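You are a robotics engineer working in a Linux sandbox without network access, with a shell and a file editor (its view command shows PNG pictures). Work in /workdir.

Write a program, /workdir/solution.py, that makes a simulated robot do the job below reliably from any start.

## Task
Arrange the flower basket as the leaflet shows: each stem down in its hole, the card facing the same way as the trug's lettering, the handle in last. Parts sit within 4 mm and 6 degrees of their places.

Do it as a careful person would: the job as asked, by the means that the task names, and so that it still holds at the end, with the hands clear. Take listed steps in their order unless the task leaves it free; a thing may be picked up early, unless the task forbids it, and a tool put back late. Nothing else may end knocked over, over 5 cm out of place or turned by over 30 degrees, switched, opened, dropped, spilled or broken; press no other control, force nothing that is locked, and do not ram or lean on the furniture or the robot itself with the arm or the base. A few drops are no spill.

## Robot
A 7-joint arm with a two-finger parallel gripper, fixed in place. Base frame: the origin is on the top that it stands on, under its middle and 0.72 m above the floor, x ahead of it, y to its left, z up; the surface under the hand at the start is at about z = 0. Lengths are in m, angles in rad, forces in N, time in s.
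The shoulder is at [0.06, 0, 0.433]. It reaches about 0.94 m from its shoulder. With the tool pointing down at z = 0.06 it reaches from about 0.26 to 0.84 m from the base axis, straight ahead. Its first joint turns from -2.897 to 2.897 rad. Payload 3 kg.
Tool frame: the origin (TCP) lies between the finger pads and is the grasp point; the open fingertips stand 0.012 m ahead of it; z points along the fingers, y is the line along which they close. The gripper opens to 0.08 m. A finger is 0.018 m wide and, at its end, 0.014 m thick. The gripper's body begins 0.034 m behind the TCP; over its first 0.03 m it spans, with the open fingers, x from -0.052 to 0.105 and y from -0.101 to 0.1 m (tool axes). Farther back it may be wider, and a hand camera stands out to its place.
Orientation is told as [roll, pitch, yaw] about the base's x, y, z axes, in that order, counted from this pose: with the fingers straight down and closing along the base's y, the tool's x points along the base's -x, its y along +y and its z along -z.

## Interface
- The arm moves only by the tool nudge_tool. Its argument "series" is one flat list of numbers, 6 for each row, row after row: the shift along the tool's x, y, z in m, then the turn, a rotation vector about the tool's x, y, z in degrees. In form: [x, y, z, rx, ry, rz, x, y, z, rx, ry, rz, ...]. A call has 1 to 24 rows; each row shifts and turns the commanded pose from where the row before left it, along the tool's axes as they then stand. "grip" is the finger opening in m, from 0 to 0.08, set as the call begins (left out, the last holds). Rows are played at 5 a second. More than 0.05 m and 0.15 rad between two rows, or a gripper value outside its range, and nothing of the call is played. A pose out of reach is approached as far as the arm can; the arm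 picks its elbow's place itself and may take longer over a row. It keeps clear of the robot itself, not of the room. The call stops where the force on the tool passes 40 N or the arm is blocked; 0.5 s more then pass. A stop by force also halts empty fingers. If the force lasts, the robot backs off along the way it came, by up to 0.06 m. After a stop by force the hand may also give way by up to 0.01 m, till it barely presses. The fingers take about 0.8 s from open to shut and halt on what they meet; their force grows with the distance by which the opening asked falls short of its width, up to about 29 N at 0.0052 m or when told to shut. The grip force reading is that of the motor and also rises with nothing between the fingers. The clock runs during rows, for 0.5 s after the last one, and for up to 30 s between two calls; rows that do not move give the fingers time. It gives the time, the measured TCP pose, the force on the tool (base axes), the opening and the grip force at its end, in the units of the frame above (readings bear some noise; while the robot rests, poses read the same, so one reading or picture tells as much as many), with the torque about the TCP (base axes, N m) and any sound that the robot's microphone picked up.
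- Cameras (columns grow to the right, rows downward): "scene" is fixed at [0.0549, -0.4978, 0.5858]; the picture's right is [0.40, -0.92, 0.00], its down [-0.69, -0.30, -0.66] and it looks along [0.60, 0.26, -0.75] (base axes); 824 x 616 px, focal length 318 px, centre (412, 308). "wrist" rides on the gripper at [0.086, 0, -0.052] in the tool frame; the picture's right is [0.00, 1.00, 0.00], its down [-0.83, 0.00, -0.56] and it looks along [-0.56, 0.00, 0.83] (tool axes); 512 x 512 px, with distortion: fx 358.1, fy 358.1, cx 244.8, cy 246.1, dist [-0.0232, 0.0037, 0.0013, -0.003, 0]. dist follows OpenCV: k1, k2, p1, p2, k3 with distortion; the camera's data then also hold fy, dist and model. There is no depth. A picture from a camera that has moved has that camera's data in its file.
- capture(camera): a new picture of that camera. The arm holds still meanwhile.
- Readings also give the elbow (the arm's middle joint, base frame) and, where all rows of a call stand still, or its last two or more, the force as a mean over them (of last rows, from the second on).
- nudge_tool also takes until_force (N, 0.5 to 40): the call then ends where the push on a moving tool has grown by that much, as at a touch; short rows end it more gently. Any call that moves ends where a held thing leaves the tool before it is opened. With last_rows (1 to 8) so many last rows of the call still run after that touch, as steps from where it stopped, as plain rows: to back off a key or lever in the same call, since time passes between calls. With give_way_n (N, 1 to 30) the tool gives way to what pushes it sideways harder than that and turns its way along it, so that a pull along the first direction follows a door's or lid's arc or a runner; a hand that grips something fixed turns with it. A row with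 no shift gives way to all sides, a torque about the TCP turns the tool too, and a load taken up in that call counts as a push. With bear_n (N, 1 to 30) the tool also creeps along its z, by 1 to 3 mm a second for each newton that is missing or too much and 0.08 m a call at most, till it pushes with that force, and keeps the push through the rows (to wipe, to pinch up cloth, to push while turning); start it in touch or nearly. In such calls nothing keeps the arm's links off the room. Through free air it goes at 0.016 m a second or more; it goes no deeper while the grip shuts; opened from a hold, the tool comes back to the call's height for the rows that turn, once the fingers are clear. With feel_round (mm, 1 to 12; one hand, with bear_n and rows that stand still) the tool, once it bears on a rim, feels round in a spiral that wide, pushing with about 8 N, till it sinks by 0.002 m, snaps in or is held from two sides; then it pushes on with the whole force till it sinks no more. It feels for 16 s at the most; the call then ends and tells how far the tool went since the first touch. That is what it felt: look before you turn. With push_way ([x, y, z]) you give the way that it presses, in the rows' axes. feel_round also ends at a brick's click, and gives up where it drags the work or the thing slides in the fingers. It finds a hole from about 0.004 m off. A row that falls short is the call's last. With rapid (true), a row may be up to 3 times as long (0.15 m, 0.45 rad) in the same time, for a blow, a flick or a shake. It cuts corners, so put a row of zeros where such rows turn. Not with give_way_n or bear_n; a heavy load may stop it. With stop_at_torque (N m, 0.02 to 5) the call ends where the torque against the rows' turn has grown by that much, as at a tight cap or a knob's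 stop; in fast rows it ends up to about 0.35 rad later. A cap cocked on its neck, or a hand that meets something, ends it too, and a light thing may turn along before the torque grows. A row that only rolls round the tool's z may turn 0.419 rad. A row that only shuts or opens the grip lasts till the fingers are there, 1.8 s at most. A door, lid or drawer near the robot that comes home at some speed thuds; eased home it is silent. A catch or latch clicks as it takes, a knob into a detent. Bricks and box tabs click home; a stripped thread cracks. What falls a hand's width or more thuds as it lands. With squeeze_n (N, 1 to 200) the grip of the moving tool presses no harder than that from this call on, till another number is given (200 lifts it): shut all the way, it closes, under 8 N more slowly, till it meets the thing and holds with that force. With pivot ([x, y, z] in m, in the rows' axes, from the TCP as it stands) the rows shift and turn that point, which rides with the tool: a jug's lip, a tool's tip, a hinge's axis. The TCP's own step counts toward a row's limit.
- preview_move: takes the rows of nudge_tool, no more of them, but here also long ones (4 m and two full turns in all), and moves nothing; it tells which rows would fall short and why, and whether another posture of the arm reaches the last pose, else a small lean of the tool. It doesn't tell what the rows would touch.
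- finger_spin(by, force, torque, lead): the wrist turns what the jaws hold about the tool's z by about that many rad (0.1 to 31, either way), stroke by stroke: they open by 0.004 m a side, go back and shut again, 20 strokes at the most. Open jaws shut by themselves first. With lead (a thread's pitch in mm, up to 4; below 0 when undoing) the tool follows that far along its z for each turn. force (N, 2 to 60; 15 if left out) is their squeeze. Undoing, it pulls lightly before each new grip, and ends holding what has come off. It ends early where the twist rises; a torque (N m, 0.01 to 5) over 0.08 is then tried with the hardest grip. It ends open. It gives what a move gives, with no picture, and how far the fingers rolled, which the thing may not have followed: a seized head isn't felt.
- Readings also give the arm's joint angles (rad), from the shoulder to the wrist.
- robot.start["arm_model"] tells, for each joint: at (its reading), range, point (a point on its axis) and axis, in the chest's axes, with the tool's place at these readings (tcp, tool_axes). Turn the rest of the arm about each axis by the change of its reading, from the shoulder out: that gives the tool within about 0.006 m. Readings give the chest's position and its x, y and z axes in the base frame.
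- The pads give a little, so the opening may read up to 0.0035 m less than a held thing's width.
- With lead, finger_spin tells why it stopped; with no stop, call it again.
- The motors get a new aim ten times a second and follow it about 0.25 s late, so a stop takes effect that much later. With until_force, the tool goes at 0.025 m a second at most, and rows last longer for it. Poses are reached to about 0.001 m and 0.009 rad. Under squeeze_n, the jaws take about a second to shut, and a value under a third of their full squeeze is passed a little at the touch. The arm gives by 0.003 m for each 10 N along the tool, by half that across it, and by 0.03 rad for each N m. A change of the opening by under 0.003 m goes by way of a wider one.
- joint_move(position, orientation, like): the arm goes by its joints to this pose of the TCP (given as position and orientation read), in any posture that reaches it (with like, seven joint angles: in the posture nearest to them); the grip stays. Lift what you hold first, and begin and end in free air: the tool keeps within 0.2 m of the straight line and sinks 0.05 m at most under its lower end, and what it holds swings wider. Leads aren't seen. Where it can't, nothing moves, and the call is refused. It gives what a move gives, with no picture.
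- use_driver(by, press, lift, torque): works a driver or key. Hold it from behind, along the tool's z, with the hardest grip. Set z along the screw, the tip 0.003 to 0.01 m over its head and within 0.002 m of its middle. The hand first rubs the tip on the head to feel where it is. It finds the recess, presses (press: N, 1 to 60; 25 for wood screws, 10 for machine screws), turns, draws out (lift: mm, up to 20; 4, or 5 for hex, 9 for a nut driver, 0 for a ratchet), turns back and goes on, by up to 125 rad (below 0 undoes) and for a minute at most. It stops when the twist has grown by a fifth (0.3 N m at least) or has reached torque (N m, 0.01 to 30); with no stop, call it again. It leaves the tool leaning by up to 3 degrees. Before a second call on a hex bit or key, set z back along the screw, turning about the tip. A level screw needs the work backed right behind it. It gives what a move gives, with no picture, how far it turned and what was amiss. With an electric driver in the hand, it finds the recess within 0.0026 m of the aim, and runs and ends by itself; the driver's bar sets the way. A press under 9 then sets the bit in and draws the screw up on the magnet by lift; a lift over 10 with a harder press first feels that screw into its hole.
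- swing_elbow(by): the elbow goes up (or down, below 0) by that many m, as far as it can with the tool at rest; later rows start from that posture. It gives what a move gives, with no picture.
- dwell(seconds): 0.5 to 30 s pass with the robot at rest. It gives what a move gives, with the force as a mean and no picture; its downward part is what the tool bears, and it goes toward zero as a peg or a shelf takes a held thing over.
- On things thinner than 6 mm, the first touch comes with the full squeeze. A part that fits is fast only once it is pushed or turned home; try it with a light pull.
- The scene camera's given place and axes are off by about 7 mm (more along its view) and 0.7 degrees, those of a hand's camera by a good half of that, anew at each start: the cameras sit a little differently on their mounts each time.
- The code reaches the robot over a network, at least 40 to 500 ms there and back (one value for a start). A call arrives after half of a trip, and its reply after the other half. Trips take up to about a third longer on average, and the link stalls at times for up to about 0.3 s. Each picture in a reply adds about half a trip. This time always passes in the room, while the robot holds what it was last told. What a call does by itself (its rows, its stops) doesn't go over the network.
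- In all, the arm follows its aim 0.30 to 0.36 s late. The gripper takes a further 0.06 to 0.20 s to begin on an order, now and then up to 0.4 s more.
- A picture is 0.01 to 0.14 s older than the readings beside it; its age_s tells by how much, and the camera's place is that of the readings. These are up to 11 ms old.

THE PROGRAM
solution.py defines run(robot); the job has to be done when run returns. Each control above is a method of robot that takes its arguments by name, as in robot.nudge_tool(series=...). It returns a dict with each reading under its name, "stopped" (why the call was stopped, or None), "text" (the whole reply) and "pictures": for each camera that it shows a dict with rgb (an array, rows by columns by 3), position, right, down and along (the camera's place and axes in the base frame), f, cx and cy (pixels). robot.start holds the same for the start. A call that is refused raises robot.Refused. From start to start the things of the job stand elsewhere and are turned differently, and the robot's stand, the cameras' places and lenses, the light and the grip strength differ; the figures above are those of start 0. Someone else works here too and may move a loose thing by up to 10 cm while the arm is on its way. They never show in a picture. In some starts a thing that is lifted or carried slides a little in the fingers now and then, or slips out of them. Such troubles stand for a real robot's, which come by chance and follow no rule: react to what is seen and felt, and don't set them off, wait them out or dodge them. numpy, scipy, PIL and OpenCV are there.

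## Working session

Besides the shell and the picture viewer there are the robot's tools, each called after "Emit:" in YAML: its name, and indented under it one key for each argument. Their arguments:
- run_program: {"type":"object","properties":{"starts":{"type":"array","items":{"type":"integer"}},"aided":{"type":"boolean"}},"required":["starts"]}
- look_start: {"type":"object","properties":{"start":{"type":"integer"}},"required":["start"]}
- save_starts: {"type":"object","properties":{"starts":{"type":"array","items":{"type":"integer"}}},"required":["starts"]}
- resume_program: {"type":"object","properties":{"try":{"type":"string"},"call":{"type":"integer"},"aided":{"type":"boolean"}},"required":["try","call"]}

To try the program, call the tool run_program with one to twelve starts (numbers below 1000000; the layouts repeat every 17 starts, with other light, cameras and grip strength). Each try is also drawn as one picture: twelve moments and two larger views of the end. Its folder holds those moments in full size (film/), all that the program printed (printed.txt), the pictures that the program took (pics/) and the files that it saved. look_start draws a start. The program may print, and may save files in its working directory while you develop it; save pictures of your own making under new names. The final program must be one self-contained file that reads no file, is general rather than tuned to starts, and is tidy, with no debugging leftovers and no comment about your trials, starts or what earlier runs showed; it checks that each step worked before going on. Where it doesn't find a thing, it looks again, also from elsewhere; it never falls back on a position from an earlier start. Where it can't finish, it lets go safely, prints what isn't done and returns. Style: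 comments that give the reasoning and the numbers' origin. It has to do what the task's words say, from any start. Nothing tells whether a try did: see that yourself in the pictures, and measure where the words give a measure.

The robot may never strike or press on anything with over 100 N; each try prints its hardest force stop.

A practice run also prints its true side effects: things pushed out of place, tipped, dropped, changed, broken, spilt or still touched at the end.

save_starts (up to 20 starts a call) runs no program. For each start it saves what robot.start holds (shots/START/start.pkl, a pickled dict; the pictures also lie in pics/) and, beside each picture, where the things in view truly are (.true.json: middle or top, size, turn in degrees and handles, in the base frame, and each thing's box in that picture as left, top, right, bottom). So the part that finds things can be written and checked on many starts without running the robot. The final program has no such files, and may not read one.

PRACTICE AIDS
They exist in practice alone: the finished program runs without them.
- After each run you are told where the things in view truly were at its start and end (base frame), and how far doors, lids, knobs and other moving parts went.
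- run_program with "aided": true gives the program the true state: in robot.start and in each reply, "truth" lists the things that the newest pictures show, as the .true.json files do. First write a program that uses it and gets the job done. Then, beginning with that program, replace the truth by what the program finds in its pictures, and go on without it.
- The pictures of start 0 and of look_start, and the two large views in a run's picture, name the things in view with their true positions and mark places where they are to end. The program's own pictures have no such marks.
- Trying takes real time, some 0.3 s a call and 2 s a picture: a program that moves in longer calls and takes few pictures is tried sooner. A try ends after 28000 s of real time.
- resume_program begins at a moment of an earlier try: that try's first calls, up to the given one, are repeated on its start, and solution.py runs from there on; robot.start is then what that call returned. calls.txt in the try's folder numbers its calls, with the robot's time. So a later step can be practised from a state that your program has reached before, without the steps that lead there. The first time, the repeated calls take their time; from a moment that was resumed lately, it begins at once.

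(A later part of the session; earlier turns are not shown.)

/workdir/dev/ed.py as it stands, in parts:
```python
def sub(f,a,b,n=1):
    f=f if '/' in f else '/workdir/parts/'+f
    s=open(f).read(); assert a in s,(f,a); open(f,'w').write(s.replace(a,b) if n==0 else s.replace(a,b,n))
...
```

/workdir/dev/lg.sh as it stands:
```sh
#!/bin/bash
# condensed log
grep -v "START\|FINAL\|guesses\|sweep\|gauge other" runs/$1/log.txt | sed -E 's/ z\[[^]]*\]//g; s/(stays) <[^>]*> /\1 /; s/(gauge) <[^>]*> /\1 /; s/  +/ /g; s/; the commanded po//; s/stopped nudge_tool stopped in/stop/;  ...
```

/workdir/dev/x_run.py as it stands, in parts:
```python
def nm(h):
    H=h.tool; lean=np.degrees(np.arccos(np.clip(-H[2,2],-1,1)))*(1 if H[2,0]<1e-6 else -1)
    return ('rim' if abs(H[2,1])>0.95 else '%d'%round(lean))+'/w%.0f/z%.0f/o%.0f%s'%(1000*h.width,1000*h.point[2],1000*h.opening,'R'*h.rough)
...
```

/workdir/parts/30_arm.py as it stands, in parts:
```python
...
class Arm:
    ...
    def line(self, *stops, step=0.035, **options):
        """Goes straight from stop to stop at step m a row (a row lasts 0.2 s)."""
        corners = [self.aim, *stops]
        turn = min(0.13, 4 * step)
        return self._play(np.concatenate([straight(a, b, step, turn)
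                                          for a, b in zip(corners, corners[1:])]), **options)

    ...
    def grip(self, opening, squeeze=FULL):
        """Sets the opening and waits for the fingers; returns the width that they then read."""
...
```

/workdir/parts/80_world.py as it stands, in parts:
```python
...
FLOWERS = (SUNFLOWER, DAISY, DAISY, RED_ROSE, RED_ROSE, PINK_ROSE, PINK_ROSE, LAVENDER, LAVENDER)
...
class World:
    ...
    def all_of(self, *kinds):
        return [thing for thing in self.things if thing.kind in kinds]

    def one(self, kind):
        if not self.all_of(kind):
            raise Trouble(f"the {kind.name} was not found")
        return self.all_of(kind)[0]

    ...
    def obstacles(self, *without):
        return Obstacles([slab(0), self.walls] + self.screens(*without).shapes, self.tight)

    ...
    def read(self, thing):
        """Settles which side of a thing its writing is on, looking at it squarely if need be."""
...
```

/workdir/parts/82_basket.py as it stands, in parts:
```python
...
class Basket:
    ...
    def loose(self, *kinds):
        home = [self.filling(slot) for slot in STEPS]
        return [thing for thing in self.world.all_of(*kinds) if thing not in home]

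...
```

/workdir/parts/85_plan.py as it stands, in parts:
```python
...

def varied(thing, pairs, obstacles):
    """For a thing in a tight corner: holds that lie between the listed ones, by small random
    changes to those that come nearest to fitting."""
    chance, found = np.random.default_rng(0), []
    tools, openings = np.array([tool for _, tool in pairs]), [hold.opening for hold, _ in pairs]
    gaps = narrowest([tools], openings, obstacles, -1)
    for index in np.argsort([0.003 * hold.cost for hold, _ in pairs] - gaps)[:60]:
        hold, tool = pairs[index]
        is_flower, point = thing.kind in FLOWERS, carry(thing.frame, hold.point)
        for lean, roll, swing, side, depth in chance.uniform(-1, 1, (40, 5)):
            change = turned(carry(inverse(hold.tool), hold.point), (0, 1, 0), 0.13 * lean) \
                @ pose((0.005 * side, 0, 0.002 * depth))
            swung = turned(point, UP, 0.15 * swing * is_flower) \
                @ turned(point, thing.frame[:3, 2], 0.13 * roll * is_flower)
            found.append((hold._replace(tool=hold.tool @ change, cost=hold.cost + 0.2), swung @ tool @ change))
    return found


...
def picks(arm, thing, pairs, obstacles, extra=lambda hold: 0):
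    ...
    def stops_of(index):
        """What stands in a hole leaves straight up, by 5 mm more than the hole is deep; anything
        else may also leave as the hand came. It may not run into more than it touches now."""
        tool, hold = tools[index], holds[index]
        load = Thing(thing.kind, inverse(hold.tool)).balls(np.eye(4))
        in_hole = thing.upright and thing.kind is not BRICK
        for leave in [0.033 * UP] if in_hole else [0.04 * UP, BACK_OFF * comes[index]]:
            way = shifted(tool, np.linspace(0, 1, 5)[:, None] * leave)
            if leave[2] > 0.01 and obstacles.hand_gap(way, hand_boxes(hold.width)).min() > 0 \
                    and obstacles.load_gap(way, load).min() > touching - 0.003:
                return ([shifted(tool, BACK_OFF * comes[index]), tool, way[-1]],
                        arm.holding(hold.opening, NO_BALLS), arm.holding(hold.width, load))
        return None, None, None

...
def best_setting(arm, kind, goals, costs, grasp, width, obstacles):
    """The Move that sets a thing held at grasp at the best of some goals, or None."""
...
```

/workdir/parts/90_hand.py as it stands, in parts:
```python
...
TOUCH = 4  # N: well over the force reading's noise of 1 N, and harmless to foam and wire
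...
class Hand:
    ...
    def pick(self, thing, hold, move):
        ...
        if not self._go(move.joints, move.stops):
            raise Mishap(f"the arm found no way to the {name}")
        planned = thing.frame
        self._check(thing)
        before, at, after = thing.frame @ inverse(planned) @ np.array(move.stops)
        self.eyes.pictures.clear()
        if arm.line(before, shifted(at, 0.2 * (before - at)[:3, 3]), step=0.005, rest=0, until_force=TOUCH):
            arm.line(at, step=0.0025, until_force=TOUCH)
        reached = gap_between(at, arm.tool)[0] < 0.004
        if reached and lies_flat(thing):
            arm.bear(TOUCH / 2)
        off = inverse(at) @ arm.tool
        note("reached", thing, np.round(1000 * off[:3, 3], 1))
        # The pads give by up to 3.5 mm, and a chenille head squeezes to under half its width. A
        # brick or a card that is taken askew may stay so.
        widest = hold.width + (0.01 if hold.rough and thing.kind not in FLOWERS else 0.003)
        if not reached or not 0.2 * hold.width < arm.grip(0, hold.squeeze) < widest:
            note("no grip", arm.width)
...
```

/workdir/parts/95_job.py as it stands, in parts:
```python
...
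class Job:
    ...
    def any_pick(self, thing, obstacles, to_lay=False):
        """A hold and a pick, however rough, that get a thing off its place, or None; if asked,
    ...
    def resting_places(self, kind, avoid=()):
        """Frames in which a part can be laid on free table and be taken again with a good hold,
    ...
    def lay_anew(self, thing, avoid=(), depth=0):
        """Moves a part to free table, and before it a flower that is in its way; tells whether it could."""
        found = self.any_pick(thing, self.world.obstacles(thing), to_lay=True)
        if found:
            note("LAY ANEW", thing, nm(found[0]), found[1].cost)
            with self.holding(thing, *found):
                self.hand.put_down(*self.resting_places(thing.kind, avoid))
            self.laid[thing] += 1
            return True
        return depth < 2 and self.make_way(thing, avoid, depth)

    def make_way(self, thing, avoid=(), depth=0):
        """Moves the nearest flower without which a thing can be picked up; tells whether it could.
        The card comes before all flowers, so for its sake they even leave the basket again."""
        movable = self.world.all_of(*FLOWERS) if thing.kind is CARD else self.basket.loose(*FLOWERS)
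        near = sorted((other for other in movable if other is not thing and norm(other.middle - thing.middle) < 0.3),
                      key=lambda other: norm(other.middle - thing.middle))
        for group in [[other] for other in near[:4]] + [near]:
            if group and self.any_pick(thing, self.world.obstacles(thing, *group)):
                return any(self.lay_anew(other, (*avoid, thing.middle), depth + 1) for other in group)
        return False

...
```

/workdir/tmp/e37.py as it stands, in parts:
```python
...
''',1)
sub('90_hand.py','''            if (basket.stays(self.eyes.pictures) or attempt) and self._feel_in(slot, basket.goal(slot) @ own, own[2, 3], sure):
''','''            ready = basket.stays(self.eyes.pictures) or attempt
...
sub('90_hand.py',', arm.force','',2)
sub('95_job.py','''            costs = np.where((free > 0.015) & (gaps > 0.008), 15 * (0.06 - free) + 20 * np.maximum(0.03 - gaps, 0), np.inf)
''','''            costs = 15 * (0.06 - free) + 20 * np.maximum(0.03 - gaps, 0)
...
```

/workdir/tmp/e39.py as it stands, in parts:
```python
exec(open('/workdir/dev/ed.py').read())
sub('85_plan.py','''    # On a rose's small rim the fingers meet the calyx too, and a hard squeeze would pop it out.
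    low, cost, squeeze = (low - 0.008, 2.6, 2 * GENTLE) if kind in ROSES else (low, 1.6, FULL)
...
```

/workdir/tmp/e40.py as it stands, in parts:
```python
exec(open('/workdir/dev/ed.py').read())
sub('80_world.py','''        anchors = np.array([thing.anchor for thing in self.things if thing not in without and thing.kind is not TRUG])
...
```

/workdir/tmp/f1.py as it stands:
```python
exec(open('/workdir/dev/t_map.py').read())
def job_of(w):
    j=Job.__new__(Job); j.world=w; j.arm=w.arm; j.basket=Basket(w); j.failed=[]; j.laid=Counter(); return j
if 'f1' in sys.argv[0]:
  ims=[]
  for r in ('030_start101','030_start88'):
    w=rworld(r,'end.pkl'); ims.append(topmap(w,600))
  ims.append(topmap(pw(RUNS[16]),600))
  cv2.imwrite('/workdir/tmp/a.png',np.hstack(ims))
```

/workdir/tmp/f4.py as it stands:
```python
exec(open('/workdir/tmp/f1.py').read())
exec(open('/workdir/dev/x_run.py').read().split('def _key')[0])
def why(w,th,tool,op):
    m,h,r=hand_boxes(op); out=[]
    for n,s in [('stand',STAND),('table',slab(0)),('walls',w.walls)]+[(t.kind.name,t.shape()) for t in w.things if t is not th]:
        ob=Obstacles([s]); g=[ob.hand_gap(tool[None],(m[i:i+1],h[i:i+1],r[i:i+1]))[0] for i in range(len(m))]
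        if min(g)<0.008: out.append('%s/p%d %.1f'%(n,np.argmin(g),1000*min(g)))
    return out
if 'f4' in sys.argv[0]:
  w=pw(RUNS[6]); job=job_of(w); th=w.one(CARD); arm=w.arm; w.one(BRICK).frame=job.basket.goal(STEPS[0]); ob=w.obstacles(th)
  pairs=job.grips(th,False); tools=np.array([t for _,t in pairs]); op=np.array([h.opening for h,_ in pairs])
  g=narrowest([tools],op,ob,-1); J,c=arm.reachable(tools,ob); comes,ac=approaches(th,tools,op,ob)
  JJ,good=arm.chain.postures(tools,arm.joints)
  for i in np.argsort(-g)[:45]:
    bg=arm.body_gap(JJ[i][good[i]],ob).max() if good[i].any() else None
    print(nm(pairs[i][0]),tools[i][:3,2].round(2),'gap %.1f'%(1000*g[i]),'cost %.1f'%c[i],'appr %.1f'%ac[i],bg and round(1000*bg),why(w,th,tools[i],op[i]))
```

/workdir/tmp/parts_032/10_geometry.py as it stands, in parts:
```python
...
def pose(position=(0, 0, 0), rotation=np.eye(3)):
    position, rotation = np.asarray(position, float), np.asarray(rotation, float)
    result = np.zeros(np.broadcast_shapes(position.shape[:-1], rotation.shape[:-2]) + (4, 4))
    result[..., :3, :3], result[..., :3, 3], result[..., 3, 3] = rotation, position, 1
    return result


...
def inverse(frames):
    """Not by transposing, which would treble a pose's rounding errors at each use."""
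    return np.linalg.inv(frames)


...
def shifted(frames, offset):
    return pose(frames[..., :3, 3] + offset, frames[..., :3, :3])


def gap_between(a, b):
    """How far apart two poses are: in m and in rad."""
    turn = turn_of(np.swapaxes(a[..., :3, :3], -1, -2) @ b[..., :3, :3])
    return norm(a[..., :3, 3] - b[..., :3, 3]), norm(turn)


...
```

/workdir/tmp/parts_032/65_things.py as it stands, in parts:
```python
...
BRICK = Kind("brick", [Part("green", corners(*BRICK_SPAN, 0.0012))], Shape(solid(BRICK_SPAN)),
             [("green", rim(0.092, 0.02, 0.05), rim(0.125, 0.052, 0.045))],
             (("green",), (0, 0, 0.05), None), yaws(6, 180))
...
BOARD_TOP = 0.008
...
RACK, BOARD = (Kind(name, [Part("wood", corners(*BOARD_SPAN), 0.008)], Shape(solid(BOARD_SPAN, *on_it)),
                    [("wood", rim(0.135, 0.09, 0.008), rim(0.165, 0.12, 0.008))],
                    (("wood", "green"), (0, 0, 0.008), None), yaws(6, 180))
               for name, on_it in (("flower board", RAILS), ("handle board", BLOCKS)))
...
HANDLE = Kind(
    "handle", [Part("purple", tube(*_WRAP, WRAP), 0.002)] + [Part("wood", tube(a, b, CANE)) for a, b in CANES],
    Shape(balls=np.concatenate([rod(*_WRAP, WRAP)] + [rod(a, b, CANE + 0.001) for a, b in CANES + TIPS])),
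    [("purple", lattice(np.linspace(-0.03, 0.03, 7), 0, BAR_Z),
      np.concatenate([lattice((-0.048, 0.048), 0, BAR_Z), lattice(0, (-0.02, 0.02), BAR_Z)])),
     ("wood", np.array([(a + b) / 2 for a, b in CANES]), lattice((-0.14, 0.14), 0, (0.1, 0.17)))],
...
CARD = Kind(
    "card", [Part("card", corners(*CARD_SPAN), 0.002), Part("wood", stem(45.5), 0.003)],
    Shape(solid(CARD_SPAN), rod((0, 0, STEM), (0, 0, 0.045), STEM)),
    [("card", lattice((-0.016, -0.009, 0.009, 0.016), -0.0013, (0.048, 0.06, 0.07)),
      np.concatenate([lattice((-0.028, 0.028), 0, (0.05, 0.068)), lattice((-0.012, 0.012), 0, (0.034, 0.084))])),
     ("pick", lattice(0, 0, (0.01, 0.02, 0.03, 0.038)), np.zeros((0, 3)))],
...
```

View /workdir/tmp/a.png

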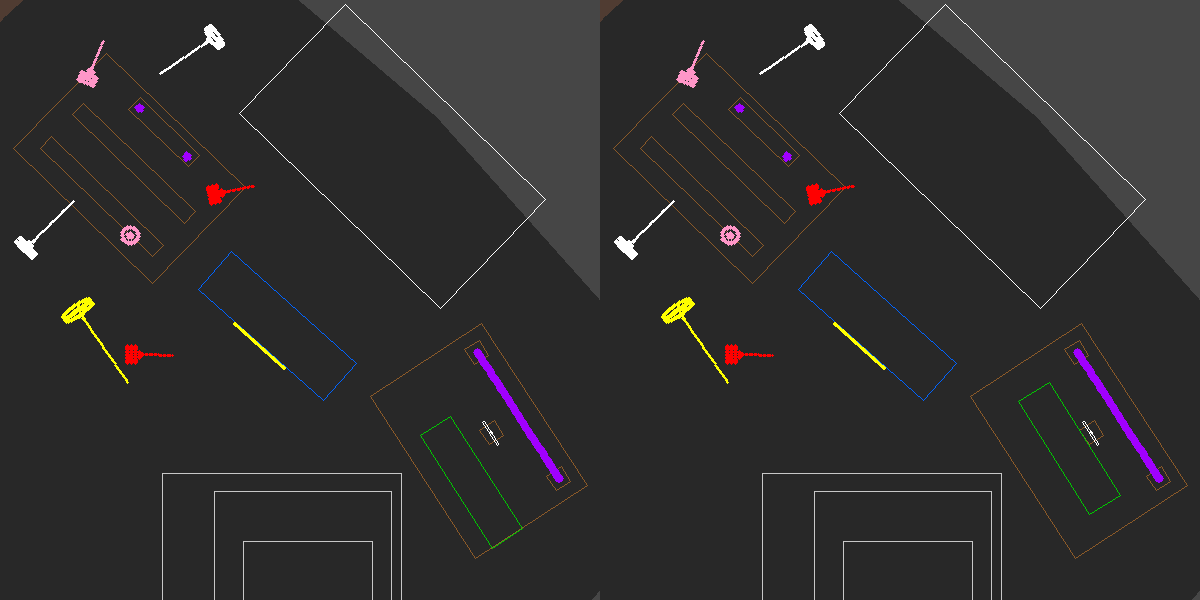

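```bash
cd /workdir; export OMP_NUM_THREADS=1; cat > tmp/e41.py <<'E'
exec(open('/workdir/dev/ed.py').read())
sub('95_job','''        """Moves the nearest flower without which a thing can be picked up; tells whether it could.
        The card comes before all flowers, so for its sake they even leave the basket again."""
        movable = self.world.all_of(*FLOWERS) if thing.kind is CARD else self.basket.loose(*FLOWERS)
''','''        """Moves the nearest part without which a thing can be picked up; tells whether it could.
        The card comes before all flowers, so for its sake they even leave the basket again. The
        handle is hard to take up from the table, so it is laid down only as a last resort."""
        movable = self.world.all_of(*FLOWERS) if thing.kind is CARD else self.basket.loose(*FLOWERS)
        movable += self.basket.loose(HANDLE) * self.world.tight
''')
sub('95_job','and before it a flower that is in its way','and before it another that is in its way')
E
cat dev/ed.py; python3 tmp/e41.py; cat > tmp/g2.py <<'E'
exec(open('/workdir/tmp/f4.py').read())
import time
for L in map(int,sys.argv[1:]):
  w=pw(RUNS[L]); job=job_of(w); b=w.one(BRICK); h=w.one(HANDLE)
  B=w.one(BOARD).frame
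  b.frame=B@pose((0,-0.018,BOARD_TOP))
  t=time.time(); f=job.any_pick(b,w.obstacles(b)); print(L,'brick pick',f and (nm(f[0]),round(f[1].cost,2)),end=' ')
  if f: print(); continue
  w.tight=True
  f=job.any_pick(h,w.obstacles(h),to_lay=True); print('handle',f and (nm(f[0]),round(f[1].cost,2)),end=' ')
  if not f: print(); continue
  w.things.remove(h); goals,costs=job.resting_places(HANDLE,(b.middle,))
  m=best_setting(w.arm,HANDLE,goals,costs,f[0].tool,f[0].width,w.obstacles()); print(len(goals),m and (round(m.cost,2),(m.stops[1]@inverse(f[0].tool))[:3,2:].round(2).T.tolist()),round(time.time()-t))
E
(timeout 400 python3 -W ignore tmp/g2.py 9 0 1 2 3 4 5 6 7 > tmp/o1.txt 2>&1 &  timeout 400 python3 -W ignore tmp/g2.py 8 10 11 12 13 14 15 16 > tmp/o2.txt 2>&1; wait); cut -c1-200 tmp/o1.txt tmp/o2.txt | tail -30
```

```text
def sub(f,a,b,n=1):
    f=f if '/' in f else '/workdir/parts/'+f
    s=open(f).read(); assert a in s,(f,a); open(f,'w').write(s.replace(a,b) if n==0 else s.replace(a,b,n))
def between(f,a,b,new):
    f=f if '/' in f else '/workdir/parts/'+f
    s=open(f).read(); i=s.index(a); j=len(s) if b is None else s.index(b,i); open(f,'w').write(s[:i]+new+s[j:])
9 brick pick None handle ('rim/w14/z195/o40', np.float64(1.86)) 0 None 7
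0 brick pick None handle ('-90/w10/z125/o30R', np.float64(0.8)) 0 None 14
1 brick pick None handle ('-90/w10/z125/o30R', np.float64(0.94)) 264 (np.float64(1.17), [[0.5, -0.87, 0.0], [0.33, -0.23, 0.02]]) 14
2 brick pick None handle ('-90/w10/z125/o30R', np.float64(0.92)) 56 (np.float64(1.08), [[0.0, 1.0, 0.0], [0.02, 0.39, 0.02]]) 13
3 brick pick None handle ('-64/w10/z90/o30R', np.float64(1.97)) 72 (np.float64(1.57), [[-0.0, -1.0, 0.0], [-0.01, 0.75, 0.02]]) 14
4 brick pick None handle ('-90/w10/z125/o30R', np.float64(0.79)) 120 (np.float64(1.63), [[-0.0, -1.0, 0.0], [0.38, -0.16, 0.02]]) 10
5 brick pick None handle ('rim/w14/z195/o40', np.float64(1.89)) 16 (np.float64(2.09), [[-1.0, 0.0, 0.0], [0.19, 0.57, 0.02]]) 14
6 brick pick None handle ('-70/w10/z125/o30R', np.float64(0.94)) 80 (np.float64(2.0), [[-0.0, 1.0, 0.0], [0.3, 0.07, 0.02]]) 4
7 brick pick None handle ('-90/w10/z125/o30R', np.float64(0.92)) 16 (np.float64(2.76), [[-0.88, 0.0, 0.48], [0.21, 0.56, 0.01]]) 13
8 brick pick None handle ('-90/w10/z125/o30R', np.float64(0.98)) 48 (np.float64(1.76), [[-0.0, -1.0, 0.0], [0.05, 0.59, 0.02]]) 14
10 brick pick None handle ('-90/w10/z125/o30R', np.float64(0.86)) 216 (np.float64(1.06), [[-1.0, 0.0, 0.0], [0.91, 0.05, 0.02]]) 10
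11 brick pick None handle ('-90/w10/z125/o30R', np.float64(0.95)) 88 (np.float64(1.49), [[0.87, 0.5, 0.0], [0.39, 0.36, 0.02]]) 13
12 brick pick None handle ('-90/w10/z125/o30R', np.float64(0.85)) 32 (np.float64(2.39), [[-0.0, -1.0, 0.0], [0.47, -0.09, 0.02]]) 15
13 brick pick None handle ('-90/w10/z125/o30R', np.float64(0.99)) 48 (np.float64(1.74), [[0.0, 1.0, 0.0], [0.02, 0.38, 0.02]]) 13
Traceback (most recent call last):
  File "/workdir/tmp/g2.py", line 4, in <module>
    w=pw(RUNS[L]); job=job_of(w); b=w.one(BRICK); h=w.one(HANDLE)
         ~~~~^^^
KeyError: 14Traceback (most recent call last):
  File "/workdir/tmp/e41.py", line 2, in <module>
    sub('95_job','''        """Moves the nearest flower without which a thing can be picked up; tells whether it could.
    ~~~^^^^^^^^^^^^^^^^^^^^^^^^^^^^^^^^^^^^^^^^^^^^^^^^^^^^^^^^^^^^^^^^^^^^^^^^^^^^^^^^^^^^^^^^^^^^^^^^^^^^^^^^^^^^^^^^
            The card comes before all flowers, so for its sake they even leave the basket again."""
            ^^^^^^^^^^^^^^^^^^^^^^^^^^^^^^^^^^^^^^^^^^^^^^^^^^^^^^^^^^^^^^^^^^^^^^^^^^^^^^^^^^^^^^^
    ...<5 lines>...
            movable += self.basket.loose(HANDLE) * self.world.tight
            ^^^^^^^^^^^^^^^^^^^^^^^^^^^^^^^^^^^^^^^^^^^^^^^^^^^^^^^
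    ''')
    ^^^^
  File "<string>", line 3, in sub
FileNotFoundError: [Errno 2] No such file or directory: '/workdir/parts/95_job'
```

```bash
cd /workdir; export OMP_NUM_THREADS=1; cat > tmp/e41.py <<'E'
exec(open('/workdir/dev/ed.py').read())
sub('85_plan.py','''def varied(thing, pairs, obstacles):''','''def drawn(thing, tool):
    """The brick's foot swings out as the fingers tip it, so they first draw it that far the other way."""
    return -0.05 * tool[2, 1] * tool[:3, 1] * (1, 1, 0) * (thing.kind is BRICK and abs(tool[2, 1]) > 0.15)


def varied(thing, pairs, obstacles):''')
sub('85_plan.py','way = shifted(tool, np.linspace(0, 1, 5)[:, None] * leave)','way = shifted(tool, drawn(thing, tool) + np.linspace(0, 1, 5)[:, None] * leave)')
sub('90_hand.py','''        reached = gap_between(at, arm.tool)[0] < 0.004
''','''        if drawn(thing, at).any() and not arm.stopped:
            arm.grip(min(hold.opening, 0.07))  # a loose fit on the brick's slanting section
            at = shifted(at, drawn(thing, at))
            arm.line(at, step=0.004, until_force=2 * TOUCH)
        reached = gap_between(at, arm.tool)[0] < 0.004
''')
E
python3 tmp/e41.py; cat > tmp/g2.py <<'E'
exec(open('/workdir/tmp/f4.py').read())
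import time
for L in map(int,sys.argv[1:]):
  w=pw(RUNS[L]); job=job_of(w); b=w.one(BRICK); h=w.one(HANDLE)
  B=w.one(BOARD).frame; print(L,end=': ')
  for x,y in ((0,-0.018),(0.04,-0.018),(-0.04,-0.018),(0,-0.03)):
    b.frame=B@pose((x,y,BOARD_TOP)); w.tight=False
    f=job.any_pick(b,w.obstacles(b),to_lay=True)
    if not f: w.tight=True; f=job.any_pick(b,w.obstacles(b),to_lay=True)
    print(f and '%s %.1f tilt %.2f%s'%(nm(f[0]),f[1].cost,f[1].stops[1][2,1],' T'*w.tight),end=' | ',flush=True)
  print()
E
(timeout 400 python3 -W ignore tmp/g2.py 9 0 1 2 3 4 5 > tmp/o1.txt 2>&1 &  timeout 400 python3 -W ignore tmp/g2.py 6 7 8 10 11 12 13 16 > tmp/o2.txt 2>&1; wait); cut -c1-200 tmp/o1.txt tmp/o2.txt | tail -30; grep -n "GENTLE" parts/30_arm.py | head -3
```

```text
9: -4/w54/z46/o80R 2.5 tilt 0.26 | 0/w54/z46/o80R 2.2 tilt 0.26 | 50/w54/z54/o80 1.9 tilt 0.00 | -7/w54/z46/o80R 2.6 tilt 0.26 | 
0: 12/w54/z46/o80R 1.8 tilt 0.26 | 12/w54/z46/o80R 1.2 tilt 0.26 | 0/w54/z46/o80R 1.1 tilt 0.26 | 0/w54/z46/o80R 1.6 tilt 0.26 | 
1: 0/w54/z46/o80R 1.7 tilt -0.26 | 0/w54/z46/o80R 1.1 tilt -0.26 | 0/w54/z46/o80R 1.2 tilt -0.26 | 0/w54/z46/o80R 1.7 tilt -0.26 | 
2: 0/w54/z46/o80R 2.0 tilt 0.26 | 0/w54/z46/o80R 1.3 tilt -0.26 | 12/w54/z46/o80R 1.5 tilt -0.26 | 0/w54/z46/o80R 1.9 tilt -0.26 | 
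3: 5/w54/z46/o80R 3.1 tilt 0.26 | 0/w54/z46/o80R 2.3 tilt 0.26 | None | 0/w54/z46/o80R 2.3 tilt 0.26 | 
4: 0/w54/z46/o80R 1.8 tilt 0.26 | 12/w54/z46/o80R 1.3 tilt 0.26 | 0/w54/z46/o80R 1.1 tilt 0.26 | 0/w54/z46/o80R 1.6 tilt 0.26 | 
5: 0/w54/z46/o80R 2.3 tilt 0.26 | 0/w54/z46/o80R 1.6 tilt 0.26 | -12/w54/z46/o80R 2.0 tilt -0.26 | -12/w54/z46/o80R 2.1 tilt 0.26 | 
6: None | None | None | None | 
7: 0/w54/z46/o80R 1.9 tilt 0.26 | 0/w54/z46/o80R 1.3 tilt 0.26 | -12/w54/z46/o80R 1.4 tilt 0.26 | 0/w54/z46/o80R 1.9 tilt 0.26 | 
8: 0/w54/z46/o80R 2.1 tilt 0.26 | 0/w54/z46/o80R 1.4 tilt 0.26 | 0/w54/z46/o80R 1.4 tilt 0.26 | 0/w54/z46/o80R 1.9 tilt 0.26 | 
10: 0/w54/z46/o80R 1.6 tilt -0.26 | -24/w54/z46/o80R 1.8 tilt -0.26 | 0/w54/z46/o80R 1.0 tilt -0.26 | 0/w54/z46/o80R 1.6 tilt -0.26 | 
11: 0/w54/z46/o80R 1.9 tilt 0.26 | 0/w54/z46/o80R 1.2 tilt 0.26 | 0/w54/z46/o80R 1.3 tilt 0.26 | 0/w54/z46/o80R 1.8 tilt 0.26 | 
12: 0/w54/z46/o80R 1.8 tilt 0.26 | 0/w54/z46/o80R 1.2 tilt 0.26 | -12/w54/z46/o80R 1.3 tilt 0.26 | 0/w54/z46/o80R 1.8 tilt 0.26 | 
13: -12/w54/z46/o80R 2.0 tilt -0.26 | 0/w54/z46/o80R 1.3 tilt -0.26 | 0/w54/z46/o80R 1.4 tilt 0.26 | 0/w54/z46/o80R 1.9 tilt -0.26 | 
16: 0/w54/z46/o80R 2.0 tilt 0.26 | 12/w54/z46/o80R 1.5 tilt 0.26 | 0/w54/z46/o80R 1.4 tilt 0.26 | 0/w54/z46/o80R 2.0 tilt -0.26 | 
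8:FULL, GENTLE = 200, 4  # squeezes: all that the motor gives (29 N), and some 100 times a flower's weight
```

```bash
cd /workdir; export OMP_NUM_THREADS=1; cat > tmp/e42.py <<'E'
exec(open('/workdir/dev/ed.py').read())
sub('95_job.py','''        """Moves the nearest flower without which a thing can be picked up; tells whether it could.
        The card comes before all flowers, so for its sake they even leave the basket again."""
        movable = self.world.all_of(*FLOWERS) if thing.kind is CARD else self.basket.loose(*FLOWERS)
''','''        """Moves the nearest part without which a thing can be picked up; tells whether it could.
        The card comes before all flowers, so for its sake they even leave the basket again. The
        handle is hard to take up from the table, so it is laid down only as a last resort."""
        movable = self.world.all_of(*FLOWERS) if thing.kind is CARD else self.basket.loose(*FLOWERS)
        movable += self.basket.loose(HANDLE) * self.world.tight
''')
sub('95_job.py','and before it a flower that is in its way','and before it another that is in its way')
E
python3 tmp/e42.py; cat > tmp/g3.py <<'E'
exec(open('/workdir/tmp/f4.py').read())
for L in map(int,sys.argv[1:]):
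  w=pw(RUNS[L]); job=job_of(w); b=w.one(BRICK); B=w.one(BOARD).frame
  b.frame=B@pose((0.02,-0.018,BOARD_TOP))
  f=job.any_pick(b,w.obstacles(b),to_lay=True)
  if not f: print(L,'no pick'); continue
  w.things.remove(b); goals,costs=job.resting_places(BRICK)
  m=best_setting(w.arm,BRICK,goals,costs,f[0].tool,f[0].width,w.obstacles()); print(L,len(goals),m and (round(float(m.cost),2),(m.stops[1]@inverse(f[0].tool))[:3,3].round(2).tolist()),flush=True)
E
(timeout 400 python3 -W ignore tmp/g3.py 9 0 1 2 3 4 5 > tmp/o1.txt 2>&1 &  timeout 400 python3 -W ignore tmp/g3.py 7 8 10 11 12 13 16 > tmp/o2.txt 2>&1; wait); cut -c1-200 tmp/o1.txt tmp/o2.txt | tail -30; dev/mk.sh dev/x_log.py dev/x_run.py; cat dev/x_run.py | head -60
```

```text
9 44 (0.25, [0.53, 0.51, 0.0])
0 192 (0.02, [0.02, -0.67, 0.0])
1 192 (0.01, [0.51, -0.38, 0.0])
2 192 (0.03, [0.05, 0.58, 0.0])
3 192 (0.02, [0.01, 0.68, 0.0])
4 192 (0.05, [0.45, -0.39, 0.0])
5 184 (0.02, [0.01, 0.67, 0.0])
7 192 (0.02, [0.02, 0.58, 0.0])
8 192 (0.01, [0.03, 0.64, 0.0])
10 192 (0.05, [0.69, 0.07, 0.0])
11 192 (0.02, [0.46, 0.43, 0.0])
12 192 (0.17, [0.47, -0.26, 0.0])
13 192 (0.05, [0.02, 0.57, 0.0])
16 192 (0.22, [0.03, 0.4, 0.0])
3129 solution.py

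def nm(h):
    H=h.tool; lean=np.degrees(np.arccos(np.clip(-H[2,2],-1,1)))*(1 if H[2,0]<1e-6 else -1)
    return ('rim' if abs(H[2,1])>0.95 else '%d'%round(lean))+'/w%.0f/z%.0f/o%.0f%s'%(1000*h.width,1000*h.point[2],1000*h.opening,'R'*h.rough)
def _key(start): return '%.4f %.4f %.3f'%(start['position'][0],start['position'][1],start['pictures']['wrist']['f'])
def run(robot):
    robot=_Spy(robot); job=Job(robot); world=job.world
    try:
        C=_pickle.loads(_CACHE).get(_key(robot.start)) if '_CACHE' in globals() else None
        if C:
            K={k.name:k for k in (*PARTS,TRUG,RACK,BOARD,LEAFLET)}
            world.things=[Thing(K[n],np.array(f)) for n,f in C['things']]; world.walls=Shape([(np.array(a),np.array(b)) for a,b in C['walls']]); world.unseen=0.08
            job.eyes.wrist.error=np.array(C['error']); job.eyes.wrist.balance=np.array(C['balance'])
        else:
            world.survey(); _dump(world,'world.pkl')
        for t in world.things: note('START',t)
        job.build()
    except Exception as e: note(_tb.format_exc()); print('EXC',repr(e)[:100])
    try: job.finish()
    except Exception as e: note(_tb.format_exc()); print('EXC2',repr(e)[:100])
    for t in world.things: note('FINAL',t)
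    note('cpu',_time.process_time())
    print('undone',len(job.basket.undone()) if world.all_of(TRUG) else 12,'cpu %.0f'%_time.process_time(),'calls',_S['calls'])
    _dump(world,'end.pkl')
```

Emit:
run_program:
  starts: [102,107,111,112,118]

```text
start 102: the program ran to its end; ended at 1252 s after 765 calls; force stops 0; side effects: none; picture: runs/033_start102/film.png
truly, at the start (base frame, m): blue wooden trug middle [0.238, -0.425, 0.025], turned 6.0 degrees; green foam brick middle [0.205, -0.728, 0.037], turned -72.0 degrees; red chenille rose middle [0.465, -0.087, 0.01], turned -11.0 degrees; red chenille rose middle [0.356, -0.046, 0.023], turned 171.0 degrees; pink chenille rose middle [0.152, -0.256, 0.009], turned -171.0 degrees; pink chenille rose middle [0.431, -0.47, 0.015], turned -39.0 degrees; white chenille daisy middle [0.218, -0.119, 0.02], turned -5.0 degrees; white chenille daisy middle [0.415, -0.268, 0.012], turned -25.0 degrees; chenille lavender sprig middle [0.383, -0.094, 0.081], turned -90.0 degrees; chenille lavender sprig middle [0.382, -0.195, 0.081], turned -90.0 degrees; chenille sunflower middle [0.401, 0.038, 0.015], turned -99.0 degrees; greeting card pick middle [0.279, -0.703, 0.045], turned -72.0 degrees; cane handle middle [0.324, -0.688, 0.109], turned -72.0 degrees
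truly, at the end (base frame, m): blue wooden trug middle [0.238, -0.425, 0.025], turned 6.0 degrees; green foam brick middle [0.239, -0.425, 0.041], turned -174.0 degrees; red chenille rose middle [0.162, -0.448, 0.078], turned -47.0 degrees; red chenille rose middle [0.319, -0.433, 0.078], turned -105.0 degrees; pink chenille rose middle [0.202, -0.444, 0.078], turned 60.0 degrees; pink chenille rose middle [0.279, -0.437, 0.078], turned -90.0 degrees; white chenille daisy middle [0.276, -0.407, 0.096], turned 105.0 degrees; white chenille daisy middle [0.195, -0.412, 0.096], turned 171.0 degrees; chenille lavender sprig middle [0.314, -0.402, 0.114], turned -121.0 degrees; chenille lavender sprig middle [0.156, -0.416, 0.115], turned -156.0 degrees; chenille sunflower middle [0.235, -0.41, 0.113], turned 156.0 degrees; greeting card pick middle [0.241, -0.443, 0.079], turned 3.0 degrees; cane handle middle [0.238, -0.426, 0.123], turned -174.0 degrees; basket leaflet middle [0.568, -0.34, 0.133], turned -90.0 degrees; handle board middle [0.257, -0.71, 0.018], turned -72.0 degrees; flower board middle [0.308, -0.145, 0.017], turned -90.0 degrees
Trying again: the fingers did not get the daisy.
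undone 0 cpu 147 calls 765

start 107: the program ran to its end; ended at 1319 s after 701 calls; force stops 0; side effects: none; picture: runs/033_start107/film.png
truly, at the start (base frame, m): blue wooden trug middle [0.12, 0.366, 0.025], turned 175.0 degrees; green foam brick middle [0.279, 0.043, 0.037], turned -71.0 degrees; red chenille rose middle [0.259, 0.546, 0.023], turned -180.0 degrees; red chenille rose middle [0.195, 0.286, 0.015], turned 40.0 degrees; pink chenille rose middle [0.352, 0.458, 0.015], turned 44.0 degrees; pink chenille rose middle [0.322, 0.282, 0.015], turned -68.0 degrees; white chenille daisy middle [0.198, 0.711, 0.015], turned -148.0 degrees; white chenille daisy middle [0.167, 0.594, 0.016], turned -113.0 degrees; chenille lavender sprig middle [0.377, 0.657, 0.081], turned -98.0 degrees; chenille lavender sprig middle [0.362, 0.557, 0.081], turned -98.0 degrees; chenille sunflower middle [0.416, 0.743, 0.019], turned -82.0 degrees; greeting card pick middle [0.353, 0.068, 0.045], turned -71.0 degrees; cane handle middle [0.397, 0.084, 0.109], turned -71.0 degrees
truly, at the end (base frame, m): blue wooden trug middle [0.12, 0.366, 0.025], turned 175.0 degrees; green foam brick middle [0.121, 0.367, 0.041], turned -6.0 degrees; red chenille rose middle [0.203, 0.374, 0.078], turned -104.0 degrees; red chenille rose middle [0.044, 0.389, 0.078], turned -13.0 degrees; pink chenille rose middle [0.163, 0.379, 0.078], turned -63.0 degrees; pink chenille rose middle [0.081, 0.386, 0.078], turned -166.0 degrees; white chenille daisy middle [0.081, 0.353, 0.096], turned -15.0 degrees; white chenille daisy middle [0.161, 0.345, 0.096], turned -9.0 degrees; chenille lavender sprig middle [0.037, 0.359, 0.114], turned -149.0 degrees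; chenille lavender sprig middle [0.202, 0.343, 0.114], turned -136.0 degrees; chenille sunflower middle [0.118, 0.353, 0.113], turned -1.0 degrees; greeting card pick middle [0.123, 0.384, 0.079], turned 176.0 degrees; cane handle middle [0.121, 0.366, 0.123], turned -5.0 degrees; flower board middle [0.296, 0.616, 0.017], turned -97.0 degrees
Trying again: the pink rose is no longer where it was.
Trying again: the red rose slipped out.
undone 0 cpu 152 calls 701

start 111: the program ran to its end; ended at 2388 s after 1469 calls; force stops 0; side effects: none; picture: runs/033_start111/film.png
truly, at the start (base frame, m): blue wooden trug middle [0.373, 0.046, 0.025], turned -132.0 degrees; green foam brick middle [0.139, -0.245, 0.037], turned 33.0 degrees; red chenille rose middle [0.576, 0.115, 0.023], turned -169.0 degrees; red chenille rose middle [0.33, 0.238, 0.015], turned 178.0 degrees; pink chenille rose middle [0.769, 0.32, 0.023], turned -112.0 degrees; pink chenille rose middle [0.508, 0.268, 0.044], turned 39.0 degrees; white chenille daisy middle [0.781, 0.179, 0.012], turned 34.0 degrees; white chenille daisy middle [0.523, 0.389, 0.016], turned -135.0 degrees; chenille lavender sprig middle [0.699, 0.252, 0.081], turned -134.0 degrees; chenille lavender sprig middle [0.628, 0.181, 0.081], turned -134.0 degrees; chenille sunflower middle [0.345, 0.309, 0.015], turned 125.0 degrees; cane handle middle [0.239, -0.315, 0.109], turned -147.0 degrees; basket leaflet middle [0.612, -0.114, 0.133], turned -135.0 degrees
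truly, at the end (base frame, m): blue wooden trug middle [0.373, 0.046, 0.025], turned -132.0 degrees; green foam brick middle [0.373, 0.045, 0.041], turned 48.0 degrees; red chenille rose middle [0.307, -0.005, 0.078], turned 178.0 degrees; pink chenille rose middle [0.334, 0.024, 0.078], turned 177.0 degrees; pink chenille rose middle [0.388, 0.084, 0.078], turned 30.0 degrees; white chenille daisy middle [0.356, 0.004, 0.096], turned 149.0 degrees; white chenille daisy middle [0.411, 0.061, 0.096], turned -77.0 degrees; chenille lavender sprig middle [0.331, -0.029, 0.114], turned -94.0 degrees; chenille lavender sprig middle [0.435, 0.092, 0.114], turned -126.0 degrees; chenille sunflower middle [0.382, 0.034, 0.113], turned -79.0 degrees; cane handle middle [0.302, -0.411, 0.01], turned -148.0 degrees; handle board middle [0.19, -0.263, 0.018], turned -147.0 degrees
Trying again: the handle did not go into its place.
Trying again: the handle did not go into its place.
Trying again: the handle did not go into its place.
EXC Trouble('dev cap')
undone 1 cpu 485 calls 1472

start 112: the program ran to its end; ended at 1299 s after 712 calls; force stops 0; side effects: none; picture: runs/033_start112/film.png
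truly, at the start (base frame, m): blue wooden trug middle [0.502, 0.269, 0.025], turned -103.0 degrees; green foam brick middle [0.778, 0.284, 0.037], turned -12.0 degrees; red chenille rose middle [0.285, 0.424, 0.023], turned -1.0 degrees; red chenille rose middle [0.264, 0.371, 0.023], turned 27.0 degrees; pink chenille rose middle [0.386, 0.177, 0.015], turned 99.0 degrees; pink chenille rose middle [0.335, 0.389, 0.015], turned -146.0 degrees; white chenille daisy middle [0.267, 0.183, 0.012], turned 119.0 degrees; white chenille daisy middle [0.025, 0.27, 0.016], turned -86.0 degrees; chenille lavender sprig middle [0.094, 0.383, 0.081], turned 0.0 degrees; chenille lavender sprig middle [0.195, 0.382, 0.081], turned 0.0 degrees; chenille sunflower middle [-0.026, 0.339, 0.019], turned -151.0 degrees; greeting card pick middle [0.777, 0.376, 0.045], turned 13.0 degrees; cane handle middle [0.766, 0.422, 0.109], turned 13.0 degrees
truly, at the end (base frame, m): blue wooden trug middle [0.502, 0.269, 0.025], turned -103.0 degrees; green foam brick middle [0.502, 0.27, 0.041], turned -103.0 degrees; red chenille rose middle [0.47, 0.194, 0.078], turned -162.0 degrees; red chenille rose middle [0.505, 0.35, 0.078], turned -29.0 degrees; pink chenille rose middle [0.479, 0.235, 0.078], turned -169.0 degrees; pink chenille rose middle [0.497, 0.312, 0.078], turned -75.0 degrees; white chenille daisy middle [0.525, 0.303, 0.096], turned -104.0 degrees; white chenille daisy middle [0.511, 0.229, 0.096], turned -120.0 degrees; chenille lavender sprig middle [0.501, 0.191, 0.114], turned -135.0 degrees; chenille lavender sprig middle [0.535, 0.348, 0.114], turned -9.0 degrees; chenille sunflower middle [0.516, 0.265, 0.113], turned -121.0 degrees; greeting card pick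 middle [0.485, 0.274, 0.079], turned -102.0 degrees; cane handle middle [0.502, 0.269, 0.123], turned 77.0 degrees; basket leaflet middle [0.34, 0.568, 0.133], turned 0.0 degrees; flower board middle [0.145, 0.308, 0.017], turned 0.0 degrees
undone 0 cpu 153 calls 712

start 118: the program ran to its end; ended at 1390 s after 802 calls; force stops 0; side effects: none; picture: runs/033_start118/film.png
truly, at the start (base frame, m): blue wooden trug middle [0.316, 0.357, 0.025], turned -89.0 degrees; green foam brick middle [0.307, 0.049, 0.037], turned 68.0 degrees; red chenille rose middle [0.471, 0.74, 0.015], turned -42.0 degrees; red chenille rose middle [0.158, 0.795, 0.015], turned 42.0 degrees; pink chenille rose middle [0.219, 0.506, 0.023], turned 177.0 degrees; pink chenille rose middle [0.246, 0.249, 0.015], turned 131.0 degrees; white chenille daisy middle [0.28, 0.561, 0.02], turned -6.0 degrees; white chenille daisy middle [0.418, 0.454, 0.012], turned 0.0 degrees; chenille lavender sprig middle [0.383, 0.706, 0.081], turned -90.0 degrees; chenille lavender sprig middle [0.381, 0.605, 0.081], turned -90.0 degrees; chenille sunflower middle [0.1, 0.561, 0.015], turned 168.0 degrees; greeting card pick middle [0.372, 0.006, 0.045], turned -105.0 degrees; cane handle middle [0.417, -0.006, 0.109], turned -105.0 degrees; handle board middle [0.35, 0.012, 0.018], turned -105.0 degrees
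truly, at the end (base frame, m): blue wooden trug middle [0.316, 0.357, 0.025], turned -89.0 degrees; green foam brick middle [0.315, 0.356, 0.041], turned -89.0 degrees; red chenille rose middle [0.3, 0.275, 0.078], turned -150.0 degrees; red chenille rose middle [0.296, 0.435, 0.078], turned -75.0 degrees; pink chenille rose middle [0.299, 0.394, 0.078], turned -46.0 degrees; pink chenille rose middle [0.299, 0.316, 0.078], turned -148.0 degrees; white chenille daisy middle [0.332, 0.396, 0.096], turned -47.0 degrees; white chenille daisy middle [0.33, 0.314, 0.096], turned -30.0 degrees; chenille lavender sprig middle [0.327, 0.438, 0.114], turned 119.0 degrees; chenille lavender sprig middle [0.335, 0.277, 0.114], turned -149.0 degrees; chenille sunflower middle [0.329, 0.359, 0.113], turned -53.0 degrees; greeting card pick middle [0.296, 0.355, 0.079], turned -89.0 degrees; cane handle middle [0.318, 0.357, 0.123], turned -88.0 degrees; flower board middle [0.308, 0.656, 0.017], turned -90.0 degrees; basket leaflet middle [0.559, 0.474, 0.133], turned -90.0 degrees
undone 0 cpu 193 calls 802
```

```bash
cd /workdir; dev/lg.sh 033_start111 2000 | grep -v "rows \[\|went \[\|POSTURE\|follow\|big <\|no route" > tmp/l111.txt; wc -l tmp/l111.txt; grep -n "PLAN handle\|MISHAP\|LAY" tmp/l111.txt | cut -c1-200; ls -la --time-style=full-iso runs/033_start*/printed.txt | cut -c30-
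```

```text
607 tmp/l111.txt
20:[139|183|56] LAY ANEW <brick [ 0.139 -0.246 0.037]> -12/w54/z46/o80R 2.04
68:[314|515|85] LAY ANEW <pink rose [0.768 0.32 0.023]> 67/w30/z63/o41R 1.55
108:[409|663|95] LAY ANEW <red rose [0.575 0.115 0.023]> -90/w4/z14/o20R 0.818
251:[720|1158|145] PLAN handle in the trug 1.26 <handle [ 0.239 -0.315 0.109]> -54/w14/z195/o40 False
309:[831|1360|223] MISHAP the handle did not go into its place
348:[946|1565|282] PLAN handle in the trug 1.48 <handle [ 0.238 -0.316 0.109]> -54/w14/z195/o40 False
407:[1090|1794|355] MISHAP the handle did not go into its place
419:[1115|1851|379] PLAN handle in the trug 1.63 <handle [ 0.238 -0.316 0.109]> -54/w14/z195/o40 False
526:[1351|2208|444] MISHAP the handle did not go into its place
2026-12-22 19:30:14.253775106 +0000 runs/033_start102/printed.txt
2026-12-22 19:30:11.501775229 +0000 runs/033_start107/printed.txt
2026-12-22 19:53:32.681712304 +0000 runs/033_start111/printed.txt
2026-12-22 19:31:12.401772494 +0000 runs/033_start112/printed.txt
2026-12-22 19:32:37.461768674 +0000 runs/033_start118/printed.txt
```

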